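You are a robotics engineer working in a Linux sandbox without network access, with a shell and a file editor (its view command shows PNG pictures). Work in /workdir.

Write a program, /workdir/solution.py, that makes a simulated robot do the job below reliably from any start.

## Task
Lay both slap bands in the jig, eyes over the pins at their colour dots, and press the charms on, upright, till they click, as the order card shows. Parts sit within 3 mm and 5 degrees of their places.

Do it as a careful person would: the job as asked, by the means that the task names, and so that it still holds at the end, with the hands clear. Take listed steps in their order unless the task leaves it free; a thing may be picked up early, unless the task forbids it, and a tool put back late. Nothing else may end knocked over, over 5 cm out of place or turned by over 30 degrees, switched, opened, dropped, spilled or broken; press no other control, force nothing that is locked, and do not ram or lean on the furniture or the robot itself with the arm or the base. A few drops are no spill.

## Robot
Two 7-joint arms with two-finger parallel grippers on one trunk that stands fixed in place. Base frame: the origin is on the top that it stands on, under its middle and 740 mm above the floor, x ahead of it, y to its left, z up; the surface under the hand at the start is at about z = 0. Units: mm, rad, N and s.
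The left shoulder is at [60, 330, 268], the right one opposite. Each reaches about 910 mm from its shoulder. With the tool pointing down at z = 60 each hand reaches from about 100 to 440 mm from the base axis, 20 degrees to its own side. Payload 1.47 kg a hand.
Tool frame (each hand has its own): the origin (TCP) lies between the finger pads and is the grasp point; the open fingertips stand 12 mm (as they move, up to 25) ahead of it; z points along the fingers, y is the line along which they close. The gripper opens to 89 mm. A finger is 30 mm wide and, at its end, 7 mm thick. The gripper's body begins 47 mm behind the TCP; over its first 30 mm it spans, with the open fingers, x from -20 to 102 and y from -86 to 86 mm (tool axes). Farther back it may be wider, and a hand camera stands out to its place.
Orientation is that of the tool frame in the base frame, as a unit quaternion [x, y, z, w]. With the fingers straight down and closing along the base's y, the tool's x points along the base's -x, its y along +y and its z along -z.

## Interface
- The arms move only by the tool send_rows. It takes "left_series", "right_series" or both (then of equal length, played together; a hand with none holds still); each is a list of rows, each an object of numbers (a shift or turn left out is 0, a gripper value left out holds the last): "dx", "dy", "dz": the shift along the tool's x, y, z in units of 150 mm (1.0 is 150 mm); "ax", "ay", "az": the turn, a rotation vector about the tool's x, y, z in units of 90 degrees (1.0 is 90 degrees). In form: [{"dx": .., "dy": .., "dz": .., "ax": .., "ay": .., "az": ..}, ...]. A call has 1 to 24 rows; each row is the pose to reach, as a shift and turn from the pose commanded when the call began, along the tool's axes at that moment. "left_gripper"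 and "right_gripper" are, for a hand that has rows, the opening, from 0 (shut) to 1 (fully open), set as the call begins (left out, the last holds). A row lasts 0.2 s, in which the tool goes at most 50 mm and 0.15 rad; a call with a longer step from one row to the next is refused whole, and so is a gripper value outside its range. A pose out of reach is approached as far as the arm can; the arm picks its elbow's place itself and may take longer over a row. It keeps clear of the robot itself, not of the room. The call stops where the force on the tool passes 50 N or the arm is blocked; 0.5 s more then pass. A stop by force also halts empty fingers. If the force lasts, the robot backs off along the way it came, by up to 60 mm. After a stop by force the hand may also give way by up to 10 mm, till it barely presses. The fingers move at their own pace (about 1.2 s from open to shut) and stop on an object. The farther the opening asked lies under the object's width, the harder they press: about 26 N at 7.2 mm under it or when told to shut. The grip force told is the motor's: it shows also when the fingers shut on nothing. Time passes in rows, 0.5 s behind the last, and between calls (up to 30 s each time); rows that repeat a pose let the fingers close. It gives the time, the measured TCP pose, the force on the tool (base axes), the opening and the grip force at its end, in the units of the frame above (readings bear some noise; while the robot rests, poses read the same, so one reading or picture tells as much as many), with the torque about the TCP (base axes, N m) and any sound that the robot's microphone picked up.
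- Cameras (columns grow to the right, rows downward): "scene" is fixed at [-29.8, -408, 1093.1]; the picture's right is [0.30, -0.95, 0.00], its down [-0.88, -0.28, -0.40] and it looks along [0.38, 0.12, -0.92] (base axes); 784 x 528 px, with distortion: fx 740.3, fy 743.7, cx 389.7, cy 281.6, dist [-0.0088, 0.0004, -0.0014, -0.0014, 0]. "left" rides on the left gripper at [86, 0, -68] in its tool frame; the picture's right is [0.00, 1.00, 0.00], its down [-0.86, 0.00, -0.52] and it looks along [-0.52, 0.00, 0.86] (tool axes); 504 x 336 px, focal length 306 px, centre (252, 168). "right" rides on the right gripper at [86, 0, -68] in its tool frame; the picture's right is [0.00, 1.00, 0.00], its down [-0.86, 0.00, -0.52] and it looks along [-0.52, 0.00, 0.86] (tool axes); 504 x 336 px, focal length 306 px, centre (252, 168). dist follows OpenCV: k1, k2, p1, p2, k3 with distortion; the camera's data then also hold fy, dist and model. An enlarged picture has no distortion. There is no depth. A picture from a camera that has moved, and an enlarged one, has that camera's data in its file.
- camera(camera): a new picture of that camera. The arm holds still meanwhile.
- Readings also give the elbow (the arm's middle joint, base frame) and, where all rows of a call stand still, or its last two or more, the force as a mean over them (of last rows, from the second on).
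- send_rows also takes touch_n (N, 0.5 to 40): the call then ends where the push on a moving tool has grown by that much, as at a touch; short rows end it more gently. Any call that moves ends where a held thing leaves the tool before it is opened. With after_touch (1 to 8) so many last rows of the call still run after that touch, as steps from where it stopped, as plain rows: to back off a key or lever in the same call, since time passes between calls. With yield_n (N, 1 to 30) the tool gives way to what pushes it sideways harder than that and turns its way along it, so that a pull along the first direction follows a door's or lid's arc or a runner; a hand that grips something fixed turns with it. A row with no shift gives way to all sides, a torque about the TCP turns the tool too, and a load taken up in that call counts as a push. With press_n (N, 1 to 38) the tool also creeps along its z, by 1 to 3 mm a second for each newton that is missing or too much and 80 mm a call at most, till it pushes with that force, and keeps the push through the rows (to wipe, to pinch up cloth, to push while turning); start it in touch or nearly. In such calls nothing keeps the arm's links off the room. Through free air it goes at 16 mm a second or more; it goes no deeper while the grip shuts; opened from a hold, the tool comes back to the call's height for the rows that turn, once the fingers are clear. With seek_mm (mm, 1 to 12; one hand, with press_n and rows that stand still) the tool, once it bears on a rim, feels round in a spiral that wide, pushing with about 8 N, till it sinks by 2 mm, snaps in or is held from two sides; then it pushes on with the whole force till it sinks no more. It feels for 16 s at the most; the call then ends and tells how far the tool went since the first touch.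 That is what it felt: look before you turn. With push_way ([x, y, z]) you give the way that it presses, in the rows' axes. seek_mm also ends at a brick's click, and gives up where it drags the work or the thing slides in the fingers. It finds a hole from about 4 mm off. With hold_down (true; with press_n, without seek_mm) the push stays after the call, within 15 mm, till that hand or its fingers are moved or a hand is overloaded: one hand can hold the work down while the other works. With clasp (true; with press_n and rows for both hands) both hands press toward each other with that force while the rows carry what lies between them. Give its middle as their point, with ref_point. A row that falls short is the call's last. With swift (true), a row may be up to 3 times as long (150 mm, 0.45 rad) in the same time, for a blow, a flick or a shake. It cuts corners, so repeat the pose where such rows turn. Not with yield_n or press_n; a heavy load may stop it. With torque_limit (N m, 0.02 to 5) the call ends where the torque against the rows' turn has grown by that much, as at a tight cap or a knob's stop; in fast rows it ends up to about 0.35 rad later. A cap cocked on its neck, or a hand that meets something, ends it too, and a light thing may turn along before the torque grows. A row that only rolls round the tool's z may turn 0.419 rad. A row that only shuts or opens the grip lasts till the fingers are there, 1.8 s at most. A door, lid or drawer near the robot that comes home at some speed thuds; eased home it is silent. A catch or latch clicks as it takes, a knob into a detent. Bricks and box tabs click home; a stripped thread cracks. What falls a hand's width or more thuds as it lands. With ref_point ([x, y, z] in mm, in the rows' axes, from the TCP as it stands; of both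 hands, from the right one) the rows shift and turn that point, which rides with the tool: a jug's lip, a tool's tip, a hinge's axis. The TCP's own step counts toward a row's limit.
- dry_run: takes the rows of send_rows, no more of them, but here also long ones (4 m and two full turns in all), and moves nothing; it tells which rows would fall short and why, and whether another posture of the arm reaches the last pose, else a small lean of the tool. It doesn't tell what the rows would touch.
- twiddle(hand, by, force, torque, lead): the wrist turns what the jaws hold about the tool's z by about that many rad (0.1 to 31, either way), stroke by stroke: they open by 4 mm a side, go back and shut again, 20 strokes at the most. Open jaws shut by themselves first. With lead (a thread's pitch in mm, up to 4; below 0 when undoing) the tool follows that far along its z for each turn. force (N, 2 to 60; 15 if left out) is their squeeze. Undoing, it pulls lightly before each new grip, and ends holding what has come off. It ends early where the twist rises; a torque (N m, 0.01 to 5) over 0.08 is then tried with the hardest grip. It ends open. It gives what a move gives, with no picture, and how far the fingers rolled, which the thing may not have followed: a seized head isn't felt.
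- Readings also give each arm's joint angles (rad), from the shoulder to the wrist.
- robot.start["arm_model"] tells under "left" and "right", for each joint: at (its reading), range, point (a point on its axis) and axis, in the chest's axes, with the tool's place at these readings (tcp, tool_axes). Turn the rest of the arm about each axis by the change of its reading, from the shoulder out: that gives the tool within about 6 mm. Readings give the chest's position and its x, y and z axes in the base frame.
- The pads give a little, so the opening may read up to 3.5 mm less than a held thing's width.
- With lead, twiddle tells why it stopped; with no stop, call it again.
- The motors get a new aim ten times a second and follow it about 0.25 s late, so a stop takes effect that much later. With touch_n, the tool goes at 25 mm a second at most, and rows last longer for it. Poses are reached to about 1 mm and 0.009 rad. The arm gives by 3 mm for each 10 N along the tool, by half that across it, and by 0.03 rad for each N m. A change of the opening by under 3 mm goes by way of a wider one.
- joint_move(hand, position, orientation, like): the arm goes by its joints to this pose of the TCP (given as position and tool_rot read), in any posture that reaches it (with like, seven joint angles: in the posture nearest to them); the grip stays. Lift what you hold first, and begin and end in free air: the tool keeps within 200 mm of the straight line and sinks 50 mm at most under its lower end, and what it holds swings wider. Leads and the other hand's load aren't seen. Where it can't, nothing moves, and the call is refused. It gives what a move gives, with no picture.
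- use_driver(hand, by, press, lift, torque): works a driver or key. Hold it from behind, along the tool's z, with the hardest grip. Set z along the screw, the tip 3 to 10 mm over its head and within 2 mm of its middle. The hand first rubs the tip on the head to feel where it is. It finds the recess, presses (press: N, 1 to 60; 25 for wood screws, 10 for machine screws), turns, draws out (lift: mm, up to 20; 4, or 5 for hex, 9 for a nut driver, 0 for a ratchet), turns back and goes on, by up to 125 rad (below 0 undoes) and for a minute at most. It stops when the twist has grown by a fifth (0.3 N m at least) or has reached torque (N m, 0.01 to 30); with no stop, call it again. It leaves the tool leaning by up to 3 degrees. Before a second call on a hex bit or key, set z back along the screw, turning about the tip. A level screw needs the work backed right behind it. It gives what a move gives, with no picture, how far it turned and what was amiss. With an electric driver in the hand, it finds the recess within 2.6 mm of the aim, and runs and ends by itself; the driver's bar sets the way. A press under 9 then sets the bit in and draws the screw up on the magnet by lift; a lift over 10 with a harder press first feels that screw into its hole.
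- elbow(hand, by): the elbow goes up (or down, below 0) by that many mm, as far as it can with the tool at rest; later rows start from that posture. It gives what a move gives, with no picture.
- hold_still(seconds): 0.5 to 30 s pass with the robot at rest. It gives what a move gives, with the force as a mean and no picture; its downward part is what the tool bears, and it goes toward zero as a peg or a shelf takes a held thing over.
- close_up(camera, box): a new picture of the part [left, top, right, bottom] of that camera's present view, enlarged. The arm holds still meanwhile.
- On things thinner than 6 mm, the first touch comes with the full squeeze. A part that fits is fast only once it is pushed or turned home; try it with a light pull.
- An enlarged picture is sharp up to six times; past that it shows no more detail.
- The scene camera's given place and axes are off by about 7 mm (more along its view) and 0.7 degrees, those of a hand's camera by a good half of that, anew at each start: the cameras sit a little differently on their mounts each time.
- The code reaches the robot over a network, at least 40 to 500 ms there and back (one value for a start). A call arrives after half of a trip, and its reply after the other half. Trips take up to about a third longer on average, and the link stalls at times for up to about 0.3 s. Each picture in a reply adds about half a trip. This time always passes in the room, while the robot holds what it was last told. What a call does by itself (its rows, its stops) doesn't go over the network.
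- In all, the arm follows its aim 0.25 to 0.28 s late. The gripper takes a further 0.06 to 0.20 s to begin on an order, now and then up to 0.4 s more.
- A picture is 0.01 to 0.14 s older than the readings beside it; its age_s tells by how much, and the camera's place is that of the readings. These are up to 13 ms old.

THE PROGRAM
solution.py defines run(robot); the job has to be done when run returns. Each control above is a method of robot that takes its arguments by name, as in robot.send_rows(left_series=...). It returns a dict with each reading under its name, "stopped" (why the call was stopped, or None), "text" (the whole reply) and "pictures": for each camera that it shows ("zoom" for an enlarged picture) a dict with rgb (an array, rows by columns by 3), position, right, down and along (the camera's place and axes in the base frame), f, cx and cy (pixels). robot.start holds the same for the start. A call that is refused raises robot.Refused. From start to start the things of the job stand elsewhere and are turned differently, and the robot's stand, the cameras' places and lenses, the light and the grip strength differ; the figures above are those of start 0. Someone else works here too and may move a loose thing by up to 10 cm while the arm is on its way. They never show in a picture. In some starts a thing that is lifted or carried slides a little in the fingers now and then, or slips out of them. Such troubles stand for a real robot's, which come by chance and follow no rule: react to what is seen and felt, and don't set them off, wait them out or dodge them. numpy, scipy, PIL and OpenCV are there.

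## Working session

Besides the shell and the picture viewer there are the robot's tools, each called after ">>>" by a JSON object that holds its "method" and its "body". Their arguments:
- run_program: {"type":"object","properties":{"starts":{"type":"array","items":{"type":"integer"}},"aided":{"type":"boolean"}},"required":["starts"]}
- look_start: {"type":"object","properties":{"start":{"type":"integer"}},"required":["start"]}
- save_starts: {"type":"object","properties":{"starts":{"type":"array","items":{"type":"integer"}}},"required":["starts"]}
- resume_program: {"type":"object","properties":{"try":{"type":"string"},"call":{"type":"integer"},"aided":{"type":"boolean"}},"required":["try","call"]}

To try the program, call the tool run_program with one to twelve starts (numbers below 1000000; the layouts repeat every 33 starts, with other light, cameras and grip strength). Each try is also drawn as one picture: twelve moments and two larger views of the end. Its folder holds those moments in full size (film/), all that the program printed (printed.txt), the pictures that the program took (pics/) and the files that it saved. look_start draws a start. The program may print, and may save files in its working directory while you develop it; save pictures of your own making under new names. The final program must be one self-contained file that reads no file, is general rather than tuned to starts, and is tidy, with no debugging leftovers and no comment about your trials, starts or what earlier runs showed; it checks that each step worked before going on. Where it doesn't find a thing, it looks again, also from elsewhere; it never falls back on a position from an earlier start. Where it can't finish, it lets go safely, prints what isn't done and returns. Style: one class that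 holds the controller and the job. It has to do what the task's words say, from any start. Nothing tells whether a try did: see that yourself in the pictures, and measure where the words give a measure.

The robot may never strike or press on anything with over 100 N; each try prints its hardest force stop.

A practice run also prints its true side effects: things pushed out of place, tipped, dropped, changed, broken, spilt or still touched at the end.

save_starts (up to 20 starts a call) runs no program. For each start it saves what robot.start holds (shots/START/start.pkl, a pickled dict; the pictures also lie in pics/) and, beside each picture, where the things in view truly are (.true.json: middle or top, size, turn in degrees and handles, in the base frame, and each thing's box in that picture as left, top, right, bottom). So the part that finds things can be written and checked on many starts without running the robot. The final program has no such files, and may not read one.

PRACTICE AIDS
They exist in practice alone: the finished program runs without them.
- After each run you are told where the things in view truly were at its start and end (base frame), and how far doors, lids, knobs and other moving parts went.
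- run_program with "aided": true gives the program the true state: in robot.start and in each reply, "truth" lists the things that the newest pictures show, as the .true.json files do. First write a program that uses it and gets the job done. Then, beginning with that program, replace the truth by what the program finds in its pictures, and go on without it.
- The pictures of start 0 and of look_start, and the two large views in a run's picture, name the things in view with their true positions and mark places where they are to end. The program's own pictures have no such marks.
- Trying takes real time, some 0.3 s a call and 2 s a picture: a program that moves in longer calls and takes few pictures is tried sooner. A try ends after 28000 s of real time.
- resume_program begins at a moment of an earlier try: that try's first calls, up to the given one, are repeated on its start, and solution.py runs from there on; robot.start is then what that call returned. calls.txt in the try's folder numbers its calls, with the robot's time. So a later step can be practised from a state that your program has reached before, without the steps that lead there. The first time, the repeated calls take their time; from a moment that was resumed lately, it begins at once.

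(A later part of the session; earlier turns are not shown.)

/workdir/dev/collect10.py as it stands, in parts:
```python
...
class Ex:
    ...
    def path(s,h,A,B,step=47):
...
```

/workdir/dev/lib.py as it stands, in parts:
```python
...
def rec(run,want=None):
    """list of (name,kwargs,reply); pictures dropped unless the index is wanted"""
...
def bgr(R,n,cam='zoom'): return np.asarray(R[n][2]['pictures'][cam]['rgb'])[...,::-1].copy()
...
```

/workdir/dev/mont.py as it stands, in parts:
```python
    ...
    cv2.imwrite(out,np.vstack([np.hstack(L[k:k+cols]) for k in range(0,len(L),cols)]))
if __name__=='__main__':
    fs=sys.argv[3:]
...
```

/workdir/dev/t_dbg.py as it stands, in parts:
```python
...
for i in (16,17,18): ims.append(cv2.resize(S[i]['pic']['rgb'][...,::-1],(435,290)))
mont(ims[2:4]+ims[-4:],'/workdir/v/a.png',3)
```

```bash
cd /workdir; for s in 41 52 46; do echo "--- $s"; grep -n -A400 "fallen after survey" runs/018_start$s/log.txt | grep -E "===|FALLEN|Setback|Error|fallen after|While" | cut -c1-220; done; grep -E "FALLEN" runs/018_start*/log.txt | wc -l
```

```text
--- 41
199:fallen after survey 1
200-=== charm 2 283.1 -33.0 10.0 y44.17 t0.2
218-   FALLEN 1 [ 484.5 -143.1    5.7] tilt87 facing-139 marks 0.060 0.060
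220-=== tip 0 recognised 0 fallen [87] others 0
228-   FALLEN 2 [ 483.5 -143.2   10.1] tilt91 facing41 marks 0.111 0.013
242-   FALLEN 1 [458.1 -91.3   8.3] tilt179 facing34 marks 0.060 0.006
244-=== tip 1 recognised 0 fallen [179] others 0
253-   FALLEN 2 [458.7 -90.7   5.2] tilt178 facing-122 marks 0.060 0.005
265-   FALLEN 1 [ 472.2 -153.2    7.4] tilt180 facing111 marks 0.060 0.007
267-   FALLEN 1 [378.5 -39.5  -2.7] tilt153 facing-71 marks 0.060 0.040
268-=== tip 2 recognised 0 fallen [180] others 1
277-   FALLEN 2 [ 472.5 -153.1    5. ] tilt179 facing-21 marks 0.060 0.004
289-   FALLEN 1 [ 471.9 -151.6    9. ] tilt178 facing39 marks 0.060 0.008
291-=== tip 3 recognised 0 fallen [178] others 0
300-   FALLEN 2 [ 472.  -151.3    5. ] tilt177 facing-113 marks 0.060 0.005
312-   FALLEN 1 [ 472.  -158.2    8.3] tilt179 facing62 marks 0.060 0.007
314-=== tip 4 recognised 0 fallen [179] others 0
323-   FALLEN 2 [ 472.4 -157.8    5.2] tilt179 facing-63 marks 0.060 0.008
335-   FALLEN 1 [ 467.8 -151.8    9. ] tilt179 facing5 marks 0.060 0.008
337-=== tip 5 recognised 0 fallen [179] others 0
346-   FALLEN 2 [ 468.5 -151.3    5.3] tilt178 facing-168 marks 0.060 0.008
358-   FALLEN 1 [ 458.7 -142.2    5.2] tilt87 facing-141 marks 0.060 0.060
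360-=== tip 6 recognised 0 fallen [87] others 0
361-Setback ValueError('min() iterable argument is empty') Traceback (most recent call last):
364-ValueError: min() iterable argument is empty
366-=== charm 0 441.3 -7.0 10.3 y-125.70 t0.2
378-Setback RuntimeError('the thing is not in the fingers') Traceback (most recent call last):
383-    raise RuntimeError('the thing is not in the fingers')
384-RuntimeError: the thing is not in the fingers
387-=== charm 6 449.0 485.5 10.0 y-145.23 t5.4
404-   FALLEN 1 [ 483.7 -141.2    5.9] tilt87 facing-140 marks 0.060 0.060
408-=== tip 0 recognised 1 fallen [87] others 0
416-   FALLEN 2 [ 482.7 -141.6   10.1] tilt90 facing40 marks 0.099 0.044
429-=== tip 1 recognised 1 fallen [] others 0
--- 52
183:fallen after survey 1
184-=== charm 2 330.8 -351.2 19.8 y-81.01 t1.0
202-   FALLEN 1 [145.7  12.2   5.3] tilt86 facing-166 marks 0.060 0.060
210-=== tip 0 recognised 0 fallen [86] others 0
217-   FALLEN 2 [144.8  12.1  10. ] tilt90 facing15 marks 0.120 0.021
233-=== tip 1 recognised 1 fallen [] others 0
234-=== charm 4 332.4 190.4 16.6 y22.45 t4.7
251-   FALLEN 1 [455.5 169.3   8.5] tilt88 facing-112 marks 0.060 0.060
253-=== tip 0 recognised 0 fallen [88] others 0
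261-   FALLEN 2 [455.5 168.7  10. ] tilt90 facing67 marks 0.114 0.015
275-   FALLEN 1 [458.5 172.2   5.6] tilt180 facing147 marks 0.060 0.004
277-=== tip 1 recognised 0 fallen [180] others 0
288-Setback RuntimeError('what seemed a fallen charm is none') Traceback (most recent call last):
293-    raise RuntimeError('what seemed a fallen charm is none')
294-RuntimeError: what seemed a fallen charm is none
296-=== charm 0 394.7 -312.5 18.7 y-69.38 t1.1
313-   FALLEN 1 [197.7  87.7  11.3] tilt88 facing164 marks 0.060 0.060
316-=== tip 0 recognised 0 fallen [88] others 0
324-   FALLEN 2 [198.1  87.6   9.4] tilt90 facing-16 marks 0.236 0.014
337-   FALLEN 1 [ 482.2 -227.9    8. ] tilt169 facing-59 marks 0.060 0.002
341-=== tip 1 recognised 0 fallen [169] others 0
350-Setback RuntimeError('what seemed a fallen charm is none') Traceback (most recent call last):
355-    raise RuntimeError('what seemed a fallen charm is none')
356-RuntimeError: what seemed a fallen charm is none
358-=== charm 6 523.0 244.9 10.0 y5.54 t3.0
368-Setback RuntimeError('the move ended early: out of reach') ^^^^^^^^^^^^^^^^^^^^^^^^^^^^^^^^^^^^^^^^^^^^^^^^^^^^^^^^^^^^^^^^^^^^^
376-    raise RuntimeError(f"the move ended early: {self.now['stopped'] or 'out of reach'}")
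377-RuntimeError: the move ended early: out of reach
--- 46
186:fallen after survey 1
187-=== charm 2 318.5 -73.6 20.3 y-67.39 t0.2
209-=== tip 0 recognised 1 fallen [] others 0
210-=== charm 4 311.0 489.5 17.5 y-32.04 t9.9
227-   FALLEN 1 [506.1 326.6   5.5] tilt87 facing-90 marks 0.060 0.060
230-=== tip 0 recognised 0 fallen [87] others 0
238-Setback ValueError('matmul: Input operand 0 does not have enough dimensions (has 0, gufunc core with signature (n?,k),(k,m?)->(n?,m?) requires 1)') Traceback (most recent call last):
248-ValueError: matmul: Input operand 0 does not have enough dimensions (has 0, gufunc core with signature (n?,k),(k,m?)->(n?,m?) requires 1)
250-=== charm 0 399.4 -20.0 18.3 y90.70 t1.8
265-Setback RuntimeError('the place was not free') Traceback (most recent call last):
270-    raise RuntimeError('the place was not free')
271-RuntimeError: the place was not free
279-=== charm 6 444.7 508.4 10.0 y159.09 t8.7
298-   FALLEN 1 [480.7 274.8   9.7] tilt88 facing-99 marks 0.060 0.060
301-   FALLEN 1 [506.2 328.4   3.6] tilt127 facing-84 marks 0.060 0.055
305-=== tip 0 recognised 1 fallen [88] others 1
313-Setback ValueError('matmul: Input operand 0 does not have enough dimensions (has 0, gufunc core with signature (n?,k),(k,m?)->(n?,m?) requires 1)') Traceback (most recent call last):
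323-ValueError: matmul: Input operand 0 does not have enough dimensions (has 0, gufunc core with signature (n?,k),(k,m?)->(n?,m?) requires 1)
30
```

```bash
cd /workdir; cat src/g_find.py
```

```text
    # ------------------------------------------------------------ finding

    def survey(self, for_charms=False):
        """Looks over the whole table with both cameras, each time from somewhat other places."""
        x, shift = ((385, 0), (430, 90), (330, 45), (470, 140))[self.surveys % 4]
        self.surveys += 1
        self.views = []
        for hand in sorted(SIDE, key=lambda hand: hand != self.hand):
            self.hand = hand
            if self.posture[hand] or self.drifted():
                self.take_posture(0, self.pose())
            self.rise(HIGH)
        if for_charms:
            self.charms, self.fallen, self.spots = [], [], np.empty((0, 3))
        for y in (660 + shift / 3, 400 + shift, 140 + shift, 140)[:4 if shift else 3]:
            goals = {hand: self.camera_at(hand, (x, side * y, 440), -side * np.pi / 2, rad(24)) for hand, side in SIDE.items()}
            for _ in range(2):
                if self.play({hand: self.line(hand, self.aim[hand], goal, posture=0) for hand, goal in goals.items()}, OPEN):
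                    break
            for hand in SIDE:
                self.views.append(self.look(hand=hand))
                if for_charms:
                    self.scan(self.views[-1])
        if self.table_colour:
            self.map_table()

    def map_table(self):
        """Maps the table's extent and how far each place on it is from anything that lies there."""
        bare = mosaic(self.views, [bare_table(view, self.table_colour[view.hand]) for view in self.views], 0.0) > 0.5
        labels, _ = ndimage.label(ndimage.binary_opening(bare, iterations=3))
        sizes = np.bincount(labels.ravel())
        sizes[0] = 0
        ours = np.isin(labels, [label for label in np.nonzero(sizes > 1000)[0]
                                if norm(MAP[labels == label] - self.jig[:2, 3], axis=1).min() < 250])
        if ours.any():
            self.table = cv2.fillConvexPoly(np.zeros(ours.shape, np.uint8), cv2.convexHull(cv2.findNonZero(ours.astype(np.uint8))), 1)
            self.room = ndimage.distance_transform_edt(ours) * MAP_STEP

    def note_jig(self, pose):
        self.jig, self.jig_known = level((*pose[:2, 3], JIG_TOP), heading(pose)), True

    def find_jig(self):
        for lane in self.lanes:
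            lane.done = False
        for _ in range(3):
            self.survey()
            found = locate_jig(self.views)
            if found and found.score > 0.45:
                guess = level((*found.pose[:2, 3], JIG_TOP), heading(found.pose))
                view = self.look_down_on(guess[:3, 3], 400)
                found = fit([view], JIG, guess, (9, 9, 5, .4, .4, 3), (10, 7, 4, 3, 2))
                if found.score > 0.45 and found.seen[1:3].all():
                    for lane, dot in zip(self.lanes, DOTS):
                        lane.colour = colour_at([view], carry(found.pose, ring(*dot, 2.0)))
                    self.note_jig(found.pose)
                    return
        raise RuntimeError('the jig was not found')

    def calibrate(self, hand):
        """Finds how this hand's camera truly sits, from views of the jig all round."""
        self.use(hand)
        views, ahead = [], self.bearing(hand, self.jig)
        rounds = ((-125, 0), (-60, 22), (0, 0), (60, -10), (125, 20)), ((95, 0), (30, 15), (-30, -10), (-95, 15))
        for stations in rounds:
            for roll, pitch in stations:
                goal = self.aimed(hand, self.jig[:3, 3], 310, ahead + rad(roll), rad(pitch))
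                if self.within(hand, goal, OPEN) and self.go(goal, OPEN, posture=0):
                    views.append(self.look())
            if len(views) >= 4:
                break
        found = fit(views, JIG, self.jig, (10, 10, .7, .05, .05, 3), (10, 8, 6, 4, 3, 2, 1.5, 1), calibrate=True)
        if len(views) < 2 or found.score < 0.5:
            self.jig_known = False
            raise RuntimeError('the jig was not where it had been seen')
        self.seat[hand] = found.seat
        self.note_jig(found.pose)
        self.table_colour[hand] = colour_at(views, carry(self.jig, ring(0, 0, -JIG_TOP, 1) * (190, 130, 1)))
        self.calibrated.add(hand)
        for view in self.views:
            view.eye = view.told @ self.seat[view.hand]

    def read_card(self):
        """Finds the card and takes from it the sign for each stud."""
        middle = card_guess(self.views, [lane.colour for lane in self.lanes])
        for aside, back in ((0, 350), (70, 380), (-70, 380), (0, 420), (140, 330), (-140, 330)):
            place = np.r_[middle + (-back, aside), 380]
            for hand in sorted(SIDE, key=lambda h: abs(norm(place[:2] - self.base[h]) - 350)):
                goal = self.camera_at(hand, place, np.pi - np.arctan2(aside, back), -rad(31))
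                self.use(hand)
                if abs(self.roll(hand, goal)) < rad(172) and self.go(goal, OPEN, posture=0):
                    if self.read_discs():
                        return
                    break
        raise RuntimeError('the order card could not be read')

    def read_discs(self):
        view = self.look()
        found = locate_card(view, [lane.colour for lane in self.lanes])
        if found is None:
            return False
        self.card, rows = found
        designs, slots = [], []
        for lane, row in zip(self.lanes, rows):
            for x, place in zip(STUDS_X, row):
                disc = self.card @ frame(place)
                design = read_design(self.look(disc[:3, 3], 5.0), disc)
                if design is None:
                    return False
                known = [d for d in designs if mismatch(d, design) < 0.15 and same_colours(d.contrast, design.contrast)]
                designs += [] if known else [design]
                slots.append(Thing(lane=lane, x=x, design=(known or [design])[0], charm=None, done=False, failures=0))
        self.designs, self.slots = designs, slots
        return True

    def find_band(self, lane):
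        """Looks for a lane's band: where something was lost, where the last survey showed it, then anew."""
        for attempt in range(3):
            if attempt:
                self.survey()
            for view in self.views:
                hide(view, carry(self.card, CARD_FACE), 8)
            guesses, self.leads = self.leads + band_guesses(self.views, lane.colour)[:2], []
            for guess in guesses:
                for distance in (320, 360):
                    view = self.look_down_on(np.r_[guess[:2, 3], JIG_TOP], distance, heading(guess) + np.pi / 2, np.pi)
                    hide(view, carry(self.card, CARD_FACE), 8)
                    band = locate_band(view, lane.colour)
                    if band is not None:
                        return band
                    guess = next(iter(band_guesses([view], lane.colour)), None)
                    if guess is None:
                        break
        raise RuntimeError('a band was not found')

    def fit_band(self, views, lane, guess, spread, reaches=(5, 3, 2, 1, 0.7), model=BAND):
        """Fits a lane's band, leaving out the charms that are on it."""
        views = [Thing(**{**vars(view), 'clear': view.clear.copy()}) for view in views]
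        for view, slot in product(views, self.slots):
            if slot.charm and slot.lane is lane:
                hide(view, carry(guess @ frame((slot.x, 0, CHARM_THICK)), CHARM_BODY), 1.0)
        return fit(views, Thing(**vars(model), colour=lane.colour), guess, spread, reaches)

    def follow_jig(self, view):
        """Updates the jig's pose, for it slides under small pushes."""
        for reaches in ((3, 2, 1, 0.7), (12, 8, 5, 3, 2, 1, 0.7)):
            found = fit([view], JIG, self.jig, (reaches[0], reaches[0], .3, .1, .1, reaches[0] / 3), reaches)
            if found.score > 0.55:
                self.note_jig(found.pose)
                return
        if (found.seen[1:] > 5).sum() >= 3:
            self.jig_known = False
            raise RuntimeError('the jig is no longer where it was seen')

    def over_jig(self, place, margin=0.0):
        return bool((np.abs(carry(inv(self.jig), place)[:2]) < np.add((140, 75), margin)).all())

    def laid_band(self, view, lane):
        """Fits a band that is thought to lie flat in its lane."""
        return self.fit_band([view], lane, self.lane_pose(lane), (2, 2, .2, .1, .1, 1), (4, 2.5, 1.5, 1, 0.7), LAID_BAND)

    def search(self, place):
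        """Looks for charms round a place where one was lost."""
        self.scan(self.look_down_on(np.r_[place[:2], CHARM_THICK], 340), place)

    def scan(self, view, near=None):
        """Enlarges each spot of this view that may be a charm and notes the charms of the order."""
        hide(view, carry(self.card, CARD_FACE), 8)
        places, strengths = spots(view, CHARM_WIDTH, CHARM_THICK)
        wanted = (on_map(self.table, places) > 0.5) & (strengths > (0.05 if self.surveys < 3 else 0.035))
        for base in self.base.values():
            wanted &= norm(places[:, :2] - base, axis=1) > 80
        if near is not None:
            wanted &= norm(places[:, :2] - near[:2], axis=1) < 170
        self.spots = np.vstack([self.spots, places[wanted & (strengths > 0.075)]])
        taken = [self.slot_pose(slot)[:3, 3] for slot in self.slots if slot.charm]

        def known(place):
            pixel, distance = project(view, place)
            others = taken + [carry(charm.pose, CHARM_MIDDLE) for charm in self.charms + self.fallen]
            return any(norm(pixel - project(view, other)[0]) < 16 * view.f / distance for other in others)

        for index in np.nonzero(wanted)[0]:
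            if not wanted[index] or known(places[index]):
                continue
            distance = project(view, places[index])[1]
            zoom = self.look(places[index], min(6.0, distance / 60), view.hand)
            shown = wanted & [visible(zoom, project(zoom, ring(*place, 16))[0]).all() for place in places]
            wanted &= ~shown
            for charm in recognise(zoom, self.designs, distance):
                charm.pose[:3, 3] = ground(zoom, charm.pixel, size_up(zoom, charm).pose[2, 3].clip(10, 33))
                if all(norm(charm.pose[:2, 3] - place[:2]) > 12 for place in taken + [c.pose[:3, 3] for c in self.charms]):
                    charm.clutter = self.clutter(zoom, charm.pose)
                    self.charms.append(charm)
            for place in places[shown]:
                height = CHARM_THICK + JIG_TOP * self.over_jig(place)
                pose = None if known(place) else find_fallen([zoom], ground(zoom, project(zoom, place)[0], height))
                if pose is not None:
                    middle = carry(pose, CHARM_MIDDLE)
                    self.fallen.append(Thing(pose=frame(ground(zoom, project(zoom, middle)[0], height) - middle) @ pose))

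    def clutter(self, view, pose):
        """Points round a charm where the view shows something else than the bare table."""
        points = lattice(*[np.arange(-36, 37, 2.0)] * 2, [0]) + (*pose[:2, 3], BOARD_TOP / 2)
        others = Thing(**{**vars(view), 'clear': view.clear.copy()})
        hide(others, carry(pose, CHARM_BODY), 2.5)
        pixels, _ = project(view, points)
        covered = ndimage.binary_opening(~bare_table(view, self.table_colour[view.hand]) & (others.clear > 0.5), iterations=2)
        return points[sample(covered.astype(np.float32), pixels) > 0.5] + (0, 0, BOARD_TOP / 2)

    def measure_charm(self, design, point):
        """The charm of this design near a point under the hand, or None."""
        view = self.look(point, 3.0)
        taken = [project(view, self.slot_pose(slot)[:3, 3])[0] for slot in self.slots if slot.charm]
        pixel, distance = project(view, point)
        found = [charm for charm in recognise(view, self.designs, distance) if charm.design is design
                 and all(norm(charm.pixel - other) > 8 * view.f / distance for other in taken)]
        if not found:
            return None
        charm = size_up(view, min(found, key=lambda c: norm(c.pixel - pixel)))
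        charm.pose = laid_flat(view, charm.pose, CHARM_LEVELS)
        charm.clutter = self.clutter(view, charm.pose)
        return charm

    def lane_pose(self, lane):
        return self.jig @ frame((0, lane.y, BAND_THICK))

    def slot_pose(self, slot):
        return self.lane_pose(slot.lane) @ frame((slot.x, 0, CHARM_THICK))
```

```bash
cd /workdir; sed -n 244,291p runs/018_start41/log.txt | cut -c1-200; echo; sed -n 230,248p runs/018_start46/log.txt | cut -c1-200; grep -n FALLEN runs/018_start*/log.txt | awk -F: '$2<199' | cut -c1-200
```

```text
=== tip 1 recognised 0 fallen [179] others 0
#242 t332.1 right_charm/look_down_on L20 [466.2, -87.3, 148.1] F[0.2, -0.1, 0.9] w88.7 {'gripper': 1.0} 
#243 t334.3 right_charm/look_down_on L7 [466.0, -85.8, 115.6] F[-0.6, 0.0, 0.4] w88.7 {'gripper': 1.0} 
#244 pic right_charm/look_down_on left [0, 0, 504, 336]
#245 pic _run/right_charm left [159, 78, 327, 190]
#247 t340.1 right_charm/look_down_on L20 [451.2, -95.5, 114.6] F[0.1, -0.3, -0.1] w88.7 {'gripper': 1.0} 
#248 t341.4 right_charm/look_down_on L3 [450.6, -98.0, 114.9] F[-0.1, -0.7, -0.2] w88.7 {'gripper': 1.0} 
#249 pic right_charm/look_down_on left [0, 0, 504, 336]
#250 pic _run/right_charm left [161, 77, 329, 189]
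   FALLEN 2 [458.7 -90.7   5.2] tilt178 facing-122 marks 0.060 0.005
#252 t350.1 hover/travel L3 [451.8, -94.0, 100.5] F[-1.2, -0.2, -0.9] w32.2 {'gripper': 0.36} 
#253 t351.7 right_charm/take L3 [450.8, -94.9, 41.1] F[-0.1, 0.4, -0.4] w32.2 {'gripper': 0.36} 
#254 t353.6 right_charm/take L6 [452.6, -94.0, 28.9] F[-0.4, -0.3, 0.1] w32.2 {'touch_n': 5.0} 
#255 t355.5 take/grip L1 [452.6, -94.1, 29.0] F[-0.4, 0.5, 0.2] w20.1 {'gripper': 0.13} 
#257 t360.2 set_down/travel L18 [497.7, -129.7, 48.3] F[-0.6, -0.4, -0.4] w20.1  
#258 t362.8 right_charm/set_down L9 [497.9, -130.2, 25.8] F[-0.2, -0.6, 0.3] w20.1 {'touch_n': 3.0} 
#259 t364.2 let_go/grip L1 [497.8, -130.2, 25.7] F[0.2, -0.7, -0.1] w31.6 {'gripper': 0.36} 
#260 t365.7 set_down/let_go L4 [497.3, -131.4, 46.5] F[-0.4, 0.3, 0.1] w31.6  
#262 t368.8 search/look_down_on L10 [489.5, -141.9, 258.0] F[0.8, 0.1, -0.3] w88.8 {'gripper': 1.0} 
#263 pic search/look_down_on left [0, 0, 504, 336]
#264 pic search/scan left [202, 95, 292, 154]
   FALLEN 1 [ 472.2 -153.2    7.4] tilt180 facing111 marks 0.060 0.007
#265 pic search/scan left [326, 72, 417, 133]
   FALLEN 1 [378.5 -39.5  -2.7] tilt153 facing-71 marks 0.060 0.040
=== tip 2 recognised 0 fallen [180] others 1
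#267 t376.5 right_charm/look_down_on L20 [476.9, -142.5, 175.5] F[0.6, 1.1, -0.5] w88.8 {'gripper': 1.0} 
#268 t380.5 right_charm/look_down_on L16 [469.1, -143.9, 115.3] F[-0.2, -0.6, 0.6] w88.8 {'gripper': 1.0} 
#269 pic right_charm/look_down_on left [0, 0, 504, 336]
#270 pic _run/right_charm left [158, 78, 326, 190]
#272 t386.3 right_charm/look_down_on L20 [473.9, -160.7, 115.6] F[0.4, 0.2, 0.2] w88.8 {'gripper': 1.0} 
#273 t387.6 right_charm/look_down_on L3 [474.0, -162.6, 116.0] F[0.0, -0.1, 0.1] w88.8 {'gripper': 1.0} 
#274 pic right_charm/look_down_on left [0, 0, 504, 336]
#275 pic _run/right_charm left [156, 77, 324, 189]
   FALLEN 2 [ 472.5 -153.1    5. ] tilt179 facing-21 marks 0.060 0.004
#277 t395.5 hover/travel L11 [465.8, -157.3, 99.1] F[0.5, -0.2, 0.4] w31.7 {'gripper': 0.36} 
#278 t396.9 right_charm/take L3 [466.2, -158.3, 41.8] F[0.6, -0.5, 0.2] w31.7 {'gripper': 0.36} 
#279 t398.9 right_charm/take L6 [467.8, -157.4, 29.3] F[-0.2, -0.3, -0.5] w31.7 {'touch_n': 5.0} 
#280 t400.9 take/grip L1 [467.8, -157.4, 29.4] F[0.0, 0.6, -0.1] w19.8 {'gripper': 0.13} 
#282 t405.2 set_down/travel L16 [496.4, -130.2, 48.4] F[-0.7, 0.1, 0.7] w19.8  
#283 t407.8 right_charm/set_down L9 [497.3, -131.1, 25.9] F[0.2, -0.1, -0.1] w19.8 {'touch_n': 3.0} 
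#284 t409.2 let_go/grip L1 [497.3, -131.1, 25.9] F[-0.2, 0.6, -0.3] w31.2 {'gripper': 0.36} 
#285 t410.7 set_down/let_go L4 [497.8, -130.4, 45.8] F[0.3, -0.3, 0.2] w31.2  
#287 t413.8 search/look_down_on L10 [487.1, -141.6, 256.3] F[0.8, 1.0, 0.1] w88.7 {'gripper': 1.0} 
#288 pic search/look_down_on left [0, 0, 504, 336]
#289 pic search/scan left [201, 97, 291, 157]
   FALLEN 1 [ 471.9 -151.6    9. ] tilt178 facing39 marks 0.060 0.008
#290 pic search/scan left [323, 74, 415, 136]
=== tip 3 recognised 0 fallen [178] others 0

=== tip 0 recognised 0 fallen [87] others 0
#219 t280.4 right_charm/look_down_on L8 [505.3, 318.1, 114.8] F[0.6, -0.1, -0.2] w88.8 {'gripper': 1.0} 
#220 pic right_charm/look_down_on left [0, 0, 504, 336]
#221 pic _run/right_charm left [168, 75, 336, 187]
#223 t285.4 right_charm/look_down_on L20 [452.4, 327.8, 115.7] F[-0.4, 0.8, -1.0] w88.8 {'gripper': 1.0} 
#224 t287.6 right_charm/look_down_on L8 [506.0, 334.3, 116.4] F[0.7, 0.1, 0.6] w88.8 {'gripper': 1.0} 
#225 pic right_charm/look_down_on left [0, 0, 504, 336]
#226 pic _run/right_charm left [169, 74, 337, 186]
Setback ValueError('matmul: Input operand 0 does not have enough dimensions (has 0, gufunc core with signature (n?,k),(k,m?)->(n?,m?) requires 1)') Traceback (most recent call last):
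  File "solution.py", line 1876, in _run
    try: self.right_charm(c)
         ~~~~~~~~~~~~~~~~^^^
  File "solution.py", line 1583, in right_charm
    charm.pose = find_fallen(views, middle)
                 ~~~~~~~~~~~^^^^^^^^^^^^^^^
  File "solution.py", line 1875, in <lambda>
    old=find_fallen;find_fallen=lambda v,p:old(v,p)@flip
                                           ~~~~~~~~^~~~~
ValueError: matmul: Input operand 0 does not have enough dimensions (has 0, gufunc core with signature (n?,k),(k,m?)->(n?,m?) requires 1)
runs/018_start41/log.txt:163:   FALLEN 1 [376.   52.1  -6.2] tilt66 facing60 marks 0.073 0.060
runs/018_start46/log.txt:177:   FALLEN 1 [367.8 -67.1  -8.7] tilt169 facing130 marks 0.060 0.021
runs/018_start52/log.txt:176:   FALLEN 1 [ 383.6 -364.8    8.2] tilt176 facing80 marks 0.060 0.044
```

```bash
cd /workdir; cat src/f_ctrl.py; cat dev/lib.py
```

```text
# ---------------------------------------------------------------- the robot and the job

OPEN, CHARM_OPENING, BAND_OPENING = 89.0, 32.0, 36.0
CARRY, HOVER, AIRY, HIGH = 82.0, 100.0, 220.0, 340.0
NEAR, FAR, ROLL = 212.0, 700.0, rad(165)
FLIP = rad(140)
WRIST = lattice((-75, 0, 60, 110), (-55, 0, 55), (-110, -160, -210))
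PUSHES = (18.0, 26.0, 34.0)
ATTEMPTS = 6


@lru_cache(maxsize=None)
def hand_corners(opening):
    """Points on the outside of the hand and its camera, in tool axes."""
    wide = 42 + opening / 2
    return np.vstack([finger_corners(opening, 1), finger_corners(opening, -1),
                      lattice((-20, 20), np.linspace(-wide, wide, 5), (-47, -77)),
                      lattice((60, 102), (-45, 0, 45), (-47, -77))])


def underfoot(pose, obstacles, margin=1.5):
    """How many of the obstacle points (x, y, top) the fingertips would meet in taking a charm."""
    along, across = np.abs((obstacles[:, :2] - pose[:2, 3]) @ pose[:2, :2]).T
    return int(((along < 15 + margin) & (across > CHARM_WIDTH / 2 - margin) & (across < CHARM_OPENING / 2 + 7 + margin)
                & (obstacles[:, 2] > pose[2, 3] - tip_reach(CHARM_OPENING) - 1.5)).sum())


def disc_points(place, top, radii=(5, 10)):
    return np.vstack([ring(place[0], place[1], top, radius, np.arange(0, 360, 15)) for radius in radii])


class Bracelets:
    """Drives both arms through the job. A step that fails raises RuntimeError and is taken up anew.

    An arm works in one of three postures: 0 is the plain one; in 1 and -1 the wrist is flipped
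    outward, one way round or the other, so that the hand reaches close to the arm's own stand.
    """

    def __init__(self, robot):
        self.robot, self.now = robot, robot.start
        self.base = {hand: np.array(robot.start['arm_model'][hand]['point'][0][:2]) for hand in SIDE}
        self.seat = {hand: np.eye(4) for hand in SIDE}
        self.mount, self.sightings = {}, {hand: {} for hand in SIDE}
        for hand in SIDE:
            self.place_camera(hand, robot.start['pictures'][hand])
        self.aim = {hand: self.pose(hand) for hand in SIDE}
        self.posture, self.barred = dict.fromkeys(SIDE, 0), []
        self.hand, self.held, self.clicked = 'left', None, False
        self.jig, self.jig_known = None, False
        self.card = self.table = self.room = None
        self.table_colour, self.calibrated = {}, set()
        self.lanes = [Thing(y=y, colour=None, band=None, laid=False, done=False, failures=0) for y in LANES]
        self.slots, self.designs, self.charms, self.fallen, self.views, self.leads = [], [], [], [], [], []
        self.spots, self.surveys, self.tips, self.reviewed = np.empty((0, 3)), 0, 0, False

    # ------------------------------------------------------------ what an arm can do

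    def pose(self, hand=None):
        hand = hand or self.hand
        return frame(self.now[hand + '_position'], Rotation.from_quat(self.now[hand + '_tool_rot']).as_rotvec())

    def opening(self, hand=None):
        return self.now[(hand or self.hand) + '_width']

    def spoke(self, hand, pose):
        """The way from an arm's stand to its wrist."""
        return pose[:2, 3] - 247 * pose[:2, 2] - self.base[hand]

    def bearing(self, hand, pose):
        return np.arctan2(*self.spoke(hand, pose)[::-1])

    def roll(self, hand, pose, posture=0):
        """The tool's yaw against the arm's direction, outward positive, within the wrist's one full turn."""
        yaw = np.arctan2(pose[0, 1], -pose[1, 1])
        return wrap(SIDE[hand] * (yaw - self.bearing(hand, pose)) - posture * FLIP) + posture * FLIP

    def posture_for(self, hand, *poses):
        nearest = min(poses, key=lambda pose: norm(self.spoke(hand, pose)))
        return 0 if norm(self.spoke(hand, nearest)) > NEAR else 1 if self.roll(hand, nearest) > 0 else -1

    def slack(self, hand, pose, posture):
        """About how many mm this pose lies inside what the arm reaches."""
        radius, roll = norm(self.spoke(hand, pose)), self.roll(hand, pose, posture)
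        limits = [norm(self.spoke(other, pose)) - 185 for other in SIDE if other != hand]
        limits.append(60 * (ROLL - abs(roll - posture * np.interp(radius, (200, 300), (FLIP, rad(170))))))
        if posture:
            return min(*limits, radius - np.clip(109 + 40 * abs(wrap(roll)), 129, 182), 420 - radius, 440 - pose[0, 3])
        return min(*limits, radius - NEAR, FAR - radius)

    def free(self, poses, opening, load=None):
        """Whether the hand and its load keep off the card and the robot's stands in all these poses."""
        corners = hand_corners(round(opening)) if load is None else np.vstack([hand_corners(round(opening)), load])
        points = np.vstack([carry(pose, corners) for pose in poses])
        stands = [(base, 62) for base in self.base.values()] + [((0, 0), 42)]
        if any(((norm(points[:, :2] - place, axis=1) < radius) & (points[:, 2] < 330)).any() for place, radius in stands):
            return False
        if self.card is None:
            return True
        points = np.vstack([points] + [carry(pose, WRIST) for pose in poses])
        local = carry(inv(self.card), points)
        beside = (local[:, 0] < CARD_FACE[0, 0] - 10) | (local[:, 0] > CARD_FACE[-1, 0] + 10)
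        return bool((beside | (local[:, 2] > 10) | (points[:, 2] > carry(self.card, CARD_FACE)[:, 2].max() + 20)).all())

    def within(self, hand, pose, opening, posture=0, load=None):
        """Whether this hand should be able to come down to the pose, and has not failed to."""
        return (self.slack(hand, pose, posture) > 0
                and not any(who == hand and apart(pose, bad) < 10 and abs(wrap(heading(pose) - heading(bad))) < 0.3
                            for who, bad in self.barred)
                and self.free([raised(pose, by) for by in (0, 35, 70)], opening, load))

    # ------------------------------------------------------------ moving

    def line(self, hand, start, goal, step=45.0, posture=None):
        """Poses from start to goal, a row apart; they bend round the arm's stand and slow down at the end.

        The tool turns the short way or, given a posture, the way that the wrist can.
        """
        turns = [SIDE[hand] * self.roll(hand, pose, posture or 0) + self.bearing(hand, pose) for pose in (start, goal)]
        yaw = wrap(turns[1] - turns[0]) if posture is None else turns[1] - turns[0]
        lean = turn_between(level((0, 0, 0), yaw) @ start, goal)
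        places = np.linspace(start[:3, 3], goal[:3, 3], 60)
        spokes = places[:, :2] - self.base[hand]
        radii = norm(spokes, axis=1)
        places[:, :2] += spokes * np.maximum(min(radii[0], radii[-1], 300) / radii - 1, 0)[:, None]
        run = np.r_[0, np.cumsum(norm(np.diff(places, axis=0), axis=1) + 1e-9)]
        count = max(1, np.ceil(run[-1] / step), np.ceil((abs(yaw) + norm(lean)) / 0.145))
        poses = []
        for share in np.r_[np.arange(1, count), count - 0.35, count] / count:
            pose = level((0, 0, 0), yaw * share) @ start @ frame(turn=lean * share)
            pose[:3, 3] = [np.interp(share * run[-1], run, column) for column in places.T]
            poses.append(pose)
        return poses

    def routes(self, goal, opening):
        """Ways up, across and to the goal that keep the working hand and its load off the room."""
        def moved(pose, x=None, z=0.0):
            return frame((0 if x is None else x - pose[0, 3], 0, max(0.0, z - pose[2, 3]))) @ pose

        start = self.aim[self.hand]
        load = carry(self.held.grasp, self.held.points) if self.held else None
        if apart(start, goal) < 6 and norm(turn_between(start, goal)) < 0.1:
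            yield self.line(self.hand, start, goal, 30.0)
        for z in (CARRY, HIGH):
            first, last = moved(start, z=z), moved(goal, z=z)
            for vias in ([], [moved(first, 340)], [moved(last, 340)], [moved(first, 340), moved(last, 340)]):
                stops = [start, first, *vias, last, goal]
                legs = [self.line(self.hand, a, b, posture=self.posture[self.hand]) if np.abs(a - b).max() > 1e-6 else []
                        for a, b in zip(stops, stops[1:])]
                if self.free(sum(legs[1:], [goal]), opening, load):
                    yield sum(legs, []) or [goal]

    @staticmethod
    def rows(origin, poses):
        rows, last = [], np.zeros(3)
        for pose in poses:
            turn = turn_between(origin, pose)
            lap = 2 * np.pi * turn / max(norm(turn), 1e-9)
            last = min((turn, turn - lap, turn + lap), key=lambda other: norm(other - last))
            step = np.r_[carry(inv(origin), pose[:3, 3]) / 150, last / (np.pi / 2)]
            rows.append(dict(zip(('dx', 'dy', 'dz', 'ax', 'ay', 'az'), map(float, step))))
        return rows

    def reachable(self, poses):
        """Asks the robot whether the working hand could follow these poses from where it is."""
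        few = poses[::-1][::len(poses) // 24 + 1][::-1]
        try:
            reply = self.robot.dry_run(**{self.hand + '_series': self.rows(self.aim[self.hand], few)})
        except self.robot.Refused:
            return False
        return 'short' not in reply['text']

    def play(self, paths, opening=None, **options):
        """Sends each hand along its poses and minds what is heard and felt. Returns whether they ran to the end."""
        count = max(map(len, paths.values()))
        paths = {hand: [self.aim[hand]] + poses + poses[-1:] * (count - len(poses)) for hand, poses in paths.items()}
        for first in range(0, count, 20):
            call = {hand + '_series': self.rows(poses[first], poses[first + 1:first + 21]) for hand, poses in paths.items()}
            if opening is not None:
                call.update({hand + '_gripper': opening / OPEN for hand in paths})
            self.now = self.robot.send_rows(**call, **options)
            heard = self.now['text'].partition('heard')[2].partition('\n')[0]
            if 'snap' in heard or 'pop' in heard:
                self.clicked = heard.rfind('snap') > heard.rfind('pop')
            if self.now['stopped']:
                break
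        for hand, poses in paths.items():
            self.follow(hand, poses[-1], unsure=self.now['stopped'] or 'press_n' in options)
        self.mind_load()
        return not self.now['stopped'] and all(norm(self.pose(hand)[:3, 3] - poses[-1][:3, 3]) < 12 for hand, poses in paths.items())

    def mind_load(self):
        if self.held and ('left the tool' in (self.now['stopped'] or '') or self.opening() < self.held.width - 5):
            self.held = None
            self.leads.append(self.pose())
            raise RuntimeError('the thing slipped out of the fingers')

    def follow(self, hand, goal, unsure):
        """Updates the pose about which the hand's landings scatter; short moves average the scatter out."""
        miss = carry(inv(goal), self.pose(hand)[:3, 3])
        share = 1.0 if unsure or norm(miss) > 3 else min(1.0, 0.4 + norm(goal[:3, 3] - self.aim[hand][:3, 3]) / 200)
        self.aim[hand] = goal @ frame(share * miss, share * turn_between(goal, self.pose(hand)))

    def move(self, goal, step=45.0, **options):
        return self.play({self.hand: self.line(self.hand, self.aim[self.hand], goal, step)}, **options)

    def rise(self, height, step=45.0):
        if self.aim[self.hand][2, 3] < height - 3:
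            self.move(raised(self.aim[self.hand], height - self.aim[self.hand][2, 3]), step)

    def grip(self, opening):
        self.play({self.hand: [self.aim[self.hand]]}, opening)

    def settle(self, goal, points, tolerance):
        """Corrects the hand till these points of it (tool axes) stand over their places at the goal."""
        for _ in range(3):
            if norm((carry(self.aim[self.hand], points) - carry(goal, points))[:, :2], axis=1).max() > tolerance:
                self.move(goal)

    def drifted(self):
        """Whether the working arm's elbow and wrist have wandered far from their posture."""
        joints = self.now[self.hand + '_joint angles']
        return abs(joints[2]) > 1.1 or abs(joints[4] - np.pi * self.posture[self.hand]) > 1.0

    def take_posture(self, posture, goal):
        """Sets the joints anew, in free air on the arm's own side, with the wrist turned as for the goal."""
        hand, side = self.hand, SIDE[self.hand]
        place = np.r_[self.base[hand] + (237, side * 166), AIRY]
        ahead = self.bearing(hand, frame(place))
        roll = np.clip(self.roll(hand, goal, posture), 3.0 * posture - 2.8, 3.0 * posture + 2.8)
        there = tool(place, ahead + side * self.roll(hand, self.pose()))
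        if not self.try_routes(there):
            self.rise(AIRY)
        like = [0.6 * posture - side * ahead, -0.3, -0.5 * posture, 2.4, 2.95 * posture, 0.9 - 1.8 * abs(posture), roll - 2.9 * posture]
        turn = Rotation.from_matrix(tool(place, ahead + side * roll)[:3, :3])
        for _ in range(10):
            with suppress(self.robot.Refused):
                self.now = self.robot.joint_move(hand=hand, position=place.tolist(), orientation=turn.as_quat().tolist(),
                                                 like=[float(angle) for angle in like])
                break
        wrist = self.now[hand + '_joint angles'][4]
        self.aim[hand], self.posture[hand] = self.pose(), int(np.sign(wrist)) * (abs(wrist) > np.pi / 2)
        self.mind_load()
        if self.now['stopped']:
            raise RuntimeError(f"the change of posture ended early: {self.now['stopped']}")

    def try_routes(self, goal, opening=None, onward=None):
        """Goes to the goal by the first route that the arm agrees to, along with a further pose behind it."""
        further = [] if onward is None else self.line(self.hand, goal, onward)
        for poses in islice(self.routes(goal, opening or self.opening()), 3):
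            if self.reachable(poses + further):
                if not self.play({self.hand: poses}, opening):
                    raise RuntimeError(f"the move ended early: {self.now['stopped'] or 'out of reach'}")
                return True
        return False

    def go(self, goal, opening=None, onward=None, posture=None):
        """Brings the working hand to the goal, by way of a new posture if need be. Returns whether it could."""
        stale = posture != self.posture[self.hand] or self.drifted() and apart(self.pose(), goal) > 60
        if (posture is None or not stale) and self.try_routes(goal, opening, onward):
            return True
        posture = self.posture_for(self.hand, goal) if posture is None else posture
        self.take_posture(posture, goal)
        return self.posture[self.hand] == posture and self.try_routes(goal, opening, onward)

    def travel(self, goal, opening=None, onward=None, posture=None):
        if not self.go(goal, opening, onward, posture):
            self.barred.append((self.hand, goal))
            raise RuntimeError('no way to the next pose')

    def park(self, hand):
        goal = tool(np.r_[self.base[hand] + (50, SIDE[hand] * 390), 300], SIDE[hand] * rad(60))
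        if apart(self.pose(hand), goal) > 20:
            self.hand = hand
            if not self.go(goal, posture=0):
                raise RuntimeError(f'the {hand} hand could not be parked')

    def use(self, hand):
        """Parks the other hand and makes this the working one."""
        self.park(next(other for other in SIDE if other != hand))
        self.hand = hand

    # ------------------------------------------------------------ looking

    def place_camera(self, hand, picture):
        """The pose told for a picture's camera, less the steady offset that it shows against the tool's readings."""
        told, pose = camera_pose(picture), self.pose(hand)
        self.sightings[hand][pose.tobytes()] = (told[:3, 3] - carry(pose, CAMERA_PLACE), turn_between(pose, told))
        offset, turn = np.median(list(self.sightings[hand].values()), 0)
        self.mount[hand] = frame(CAMERA_PLACE, turn)
        return frame(-offset) @ told

    def look(self, point=None, zoom=1.0, hand=None):
        """A picture of a hand's camera, enlarged about a point, with the fingers left out."""
        hand = hand or self.hand
        box = np.r_[0, 0, PICTURE]
        if point is not None:
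            whole = self.robot.start['pictures'][hand]
            seen = carry(inv(self.pose(hand) @ self.mount[hand] @ self.seat[hand]), point)
            half = PICTURE / 2 / zoom
            middle = np.clip(seen[:2] / max(seen[2], 1) * whole['f'] + (whole['cx'], whole['cy']), half, PICTURE - half)
            box = np.round(np.r_[middle - half, middle + half])
        picture = self.robot.close_up(camera=hand, box=[int(edge) for edge in box])['pictures']['zoom']
        view = make_view(picture, self.place_camera(hand, picture), self.seat[hand])
        view.hand, view.tool = hand, view.told @ inv(self.mount[hand])
        for side in (1, -1):
            hide(view, carry(view.tool, finger_corners(self.opening(hand), side)), 1.0 if hand in self.calibrated else 5.0)
        return view

    def camera_at(self, hand, place, yaw, pitch):
        pose = tool((0, 0, 0), yaw, pitch)
        return frame(place - carry(pose, self.mount[hand][:3, 3])) @ pose

    def aimed(self, hand, point, distance, yaw, pitch=0.0):
        """The tool pose that shows a point at this distance, above the fingers in the picture."""
        way = carry(tool((0, 0, 0), yaw, pitch), (-np.sin(rad(24)), 0, np.cos(rad(24))))
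        return self.camera_at(hand, point - distance * way, yaw, pitch)

    def look_down_on(self, point, distance, yaw=0.0, period=rad(30), pitch=rad(15)):
        """Takes a picture of a point from above, if it can with this pitch and this yaw plus any number of periods."""
        stations = []
        for hand, turn, lean in product(SIDE, rad(np.arange(0, 360, 30)), rad([0, -15, -30])):
            goal = self.aimed(hand, point, distance, yaw + turn, pitch + lean)
            if self.within(hand, goal, OPEN):
                effort = 0.2 * abs(self.roll(hand, goal) - self.roll(hand, self.pose(hand))) + 0.8 * (hand != self.hand)
                stations.append((effort + 2 * abs(wrap(turn, period)) + 2 * abs(lean), hand, goal))
        for _, hand, goal in sorted(stations, key=lambda station: station[0])[:5]:
            self.use(hand)
            if self.go(goal, OPEN, posture=0):
                return self.look()
        raise RuntimeError('no camera can be brought there')
import sys,pickle,os,glob
sys.path.insert(0,'/workdir/dev')
src=''.join(open(f).read() for f in sorted(glob.glob('/workdir/src/[a-h]_*.py')))
exec(compile(src,'src','exec'),globals())
from mont import mont
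np.set_printoptions(precision=2,suppress=True,linewidth=170)
def load(r): return pickle.load(open(f'/workdir/runs/{r}/shots.pkl','rb'))
def toolpose(read,h): return frame(read[h+'_position'],Rotation.from_quat(read[h+'_tool_rot']).as_rotvec())
def vw(s,corr=np.eye(4),fingers=True):
    v=make_view(s['pic'],corr)
    if fingers:
        T=toolpose(s['read'],s['cam'])
        for side in (1,-1): hide(v,carry(T,finger_corners(s['read'][s['cam']+'_width'],side)),3)
    return v
def draw(v,pose=None,model=None,im=None,k=1,col=(0,255,0)):
    if im is None:
        im=(v.rgb[...,::-1]*(0.6+0.4*v.clear[...,None])).astype(np.uint8).copy()
        im=cv2.resize(im,None,fx=k,fy=k,interpolation=cv2.INTER_CUBIC)
    if model is not None:
        for p in model.parts:
            u,_=project(v,carry(pose,trace(v,pose,p)[0]))
            for x,y in (u+.5)*k:
                if 0<=x<im.shape[1] and 0<=y<im.shape[0]: im[int(y),int(x)]=col
    return im
def six(T): return np.r_[T[:3,3],np.degrees(Rotation.from_matrix(T[:3,:3]).as_rotvec())]
def rec(run,want=None):
    """list of (name,kwargs,reply); pictures dropped unless the index is wanted"""
    out=[]
    with open(f'/workdir/runs/{run}/rec.pkl','rb') as f:
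        while True:
            try: e=pickle.load(f)
            except Exception: break
            if isinstance(e[2],dict) and want!='all' and len(out) and (want is None or len(out) not in want): e[2].pop('pictures',None)
            out.append(e)
    return out
def state(R,n):
    while not(isinstance(R[n][2],dict) and 'left_position' in R[n][2]): n-=1
    return R[n][2]
def bgr(R,n,cam='zoom'): return np.asarray(R[n][2]['pictures'][cam]['rgb'])[...,::-1].copy()
_mv=make_view
def make_view(pic,a,b=None): return _mv(pic,camera_pose(pic),a) if b is None else _mv(pic,a,b)
```

```bash
cd /workdir; cat dev/mont.py; cat > /tmp/show.py <<'E'
import sys; sys.path.insert(0,'/workdir/dev')
from lib import *
def show(items,cols=3,out='/workdir/v/a.png'):
    ims=[]
    for run,ns in items:
        R=rec(run,set(ns))
        for n in ns:
            im=bgr(R,n); im=cv2.resize(im,(504,336),interpolation=cv2.INTER_AREA); cv2.putText(im,f'{run[-2:]} #{n}',(4,16),0,0.55,(0,0,255),2); ims.append(im)
    while len(ims)%cols: ims.append(np.zeros_like(ims[0]))
    cv2.imwrite(out,np.vstack([np.hstack(ims[i:i+cols]) for i in range(0,len(ims),cols)]))
if __name__=='__main__':
    show([(a.split(':')[0],[int(x) for x in a.split(':')[1].split(',')]) for a in sys.argv[1:]])
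E
grep -n -B2 "FALLEN" runs/018_start41/log.txt | sed -n 1,3p; grep -n -B2 "FALLEN" runs/018_start46/log.txt | sed -n 1,3p;  grep -n -B2 "FALLEN" runs/018_start52/log.txt | sed -n 1,3p; sed -n 277,288p runs/018_start52/log.txt | cut -c1-150; sed -n 341,350p runs/018_start52/log.txt | cut -c1-150;  sed -n 305,313p runs/018_start46/log.txt | cut -c1-150
```

```text
import sys,cv2,numpy as np,glob
def mont(ims,out,cols=3,labels=None):
    h=max(i.shape[0] for i in ims);w=max(i.shape[1] for i in ims)
    L=[]
    for k,i in enumerate(ims):
        a=np.zeros((h,w,3),np.uint8);a[:i.shape[0],:i.shape[1]]=i if i.ndim==3 else i[...,None]
        if labels: cv2.putText(a,str(labels[k]),(3,14),0,.45,(0,0,0),3);cv2.putText(a,str(labels[k]),(3,14),0,.45,(255,255,255),1)
        L.append(a)
    while len(L)%cols: L.append(L[0]*0)
    cv2.imwrite(out,np.vstack([np.hstack(L[k:k+cols]) for k in range(0,len(L),cols)]))
if __name__=='__main__':
    fs=sys.argv[3:]
    mont([cv2.imread(f) for f in fs],sys.argv[1],int(sys.argv[2]),[f.split('/')[-1] for f in fs])
161-#161 pic survey/scan left [420, 41, 504, 97]
162-#162 pic survey/scan left [243, 41, 327, 97]
163:   FALLEN 1 [376.   52.1  -6.2] tilt66 facing60 marks 0.073 0.060
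175-#164 pic survey/scan right [420, 240, 504, 296]
176-#165 pic survey/scan right [168, 53, 252, 109]
177:   FALLEN 1 [367.8 -67.1  -8.7] tilt169 facing130 marks 0.060 0.021
174-#168 pic survey/scan right [182, 246, 266, 302]
175-   charm 2 330.4 -351.2 17.4 y-80.86 t0.0 s0.986 rim1.00 k1.027 [-0.06 -0.  ]
176:   FALLEN 1 [ 383.6 -364.8    8.2] tilt176 facing80 marks 0.060 0.044
=== tip 1 recognised 0 fallen [180] others 0
#274 t317.0 use/park L20 [172.0, 627.4, 291.8] F[0.9, 0.2, -0.9] w89.1  
#275 t318.6 use/park L5 [110.1, 721.9, 301.0] F[0.0, 0.5, 0.0] w89.1  
#277 t324.0 right_charm/look_down_on R20 [357.1, -71.6, 166.7] F[0.8, 0.2, 0.1] w88.7 {'gripper': 1.0} 
#278 t326.2 right_charm/look_down_on R8 [451.2, 176.2, 115.2] F[-1.0, 0.3, 0.0] w88.7 {'gripper': 1.0} 
#279 pic right_charm/look_down_on right [0, 0, 504, 336]
#280 pic _run/right_charm right [173, 68, 341, 180]
#282 t331.9 right_charm/look_down_on R20 [444.8, 172.5, 114.1] F[0.2, 0.0, 0.4] w88.7 {'gripper': 1.0} 
#283 t333.3 right_charm/look_down_on R4 [466.4, 172.2, 114.2] F[0.0, -0.3, 0.0] w88.7 {'gripper': 1.0} 
#284 pic right_charm/look_down_on right [0, 0, 504, 336]
#285 pic _run/right_charm right [175, 69, 343, 181]
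Setback RuntimeError('what seemed a fallen charm is none') Traceback (most recent call last):
=== tip 1 recognised 0 fallen [169] others 0
#335 t410.7 right_charm/look_down_on R20 [487.6, -236.5, 143.6] F[0.3, 0.0, -0.7] w89.2 {'gripper': 1.0} 
#336 t412.5 right_charm/look_down_on R6 [488.0, -237.0, 115.2] F[0.2, -0.4, 0.1] w89.2 {'gripper': 1.0} 
#337 pic right_charm/look_down_on right [0, 0, 504, 336]
#338 pic _run/right_charm right [173, 72, 341, 184]
#340 t417.4 right_charm/look_down_on R20 [477.0, -220.1, 116.0] F[-0.2, 0.2, -0.7] w89.2 {'gripper': 1.0} 
#341 t418.6 right_charm/look_down_on R3 [476.7, -218.9, 116.1] F[0.4, 1.1, -0.4] w89.2 {'gripper': 1.0} 
#342 pic right_charm/look_down_on right [0, 0, 504, 336]
#343 pic _run/right_charm right [173, 71, 341, 183]
Setback RuntimeError('what seemed a fallen charm is none') Traceback (most recent call last):
=== tip 0 recognised 1 fallen [88] others 1
#278 t380.2 right_charm/look_down_on L7 [480.1, 264.3, 115.7] F[-1.0, 0.6, 0.1] w88.4 {'gripper': 1.0} 
#279 pic right_charm/look_down_on left [0, 0, 504, 336]
#280 pic _run/right_charm left [170, 78, 338, 190]
#282 t385.3 right_charm/look_down_on L20 [480.2, 282.8, 114.2] F[0.1, -0.6, -0.1] w88.4 {'gripper': 1.0} 
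#283 t386.4 right_charm/look_down_on L3 [481.0, 284.6, 114.6] F[-0.6, -0.4, -0.1] w88.4 {'gripper': 1.0} 
#284 pic right_charm/look_down_on left [0, 0, 504, 336]
#285 pic _run/right_charm left [171, 78, 339, 190]
Setback ValueError('matmul: Input operand 0 does not have enough dimensions (has 0, gufunc core with signature (n?,k),(k,m?)->(n?,m?) requires 1)') Tr
```

```bash
cd /workdir; python3 /tmp/show.py 018_start41:162 018_start46:165 018_start52:168,280,285,338 018_start46:221,226,280,285 018_start41:270,275
```

```text
(no output)
```

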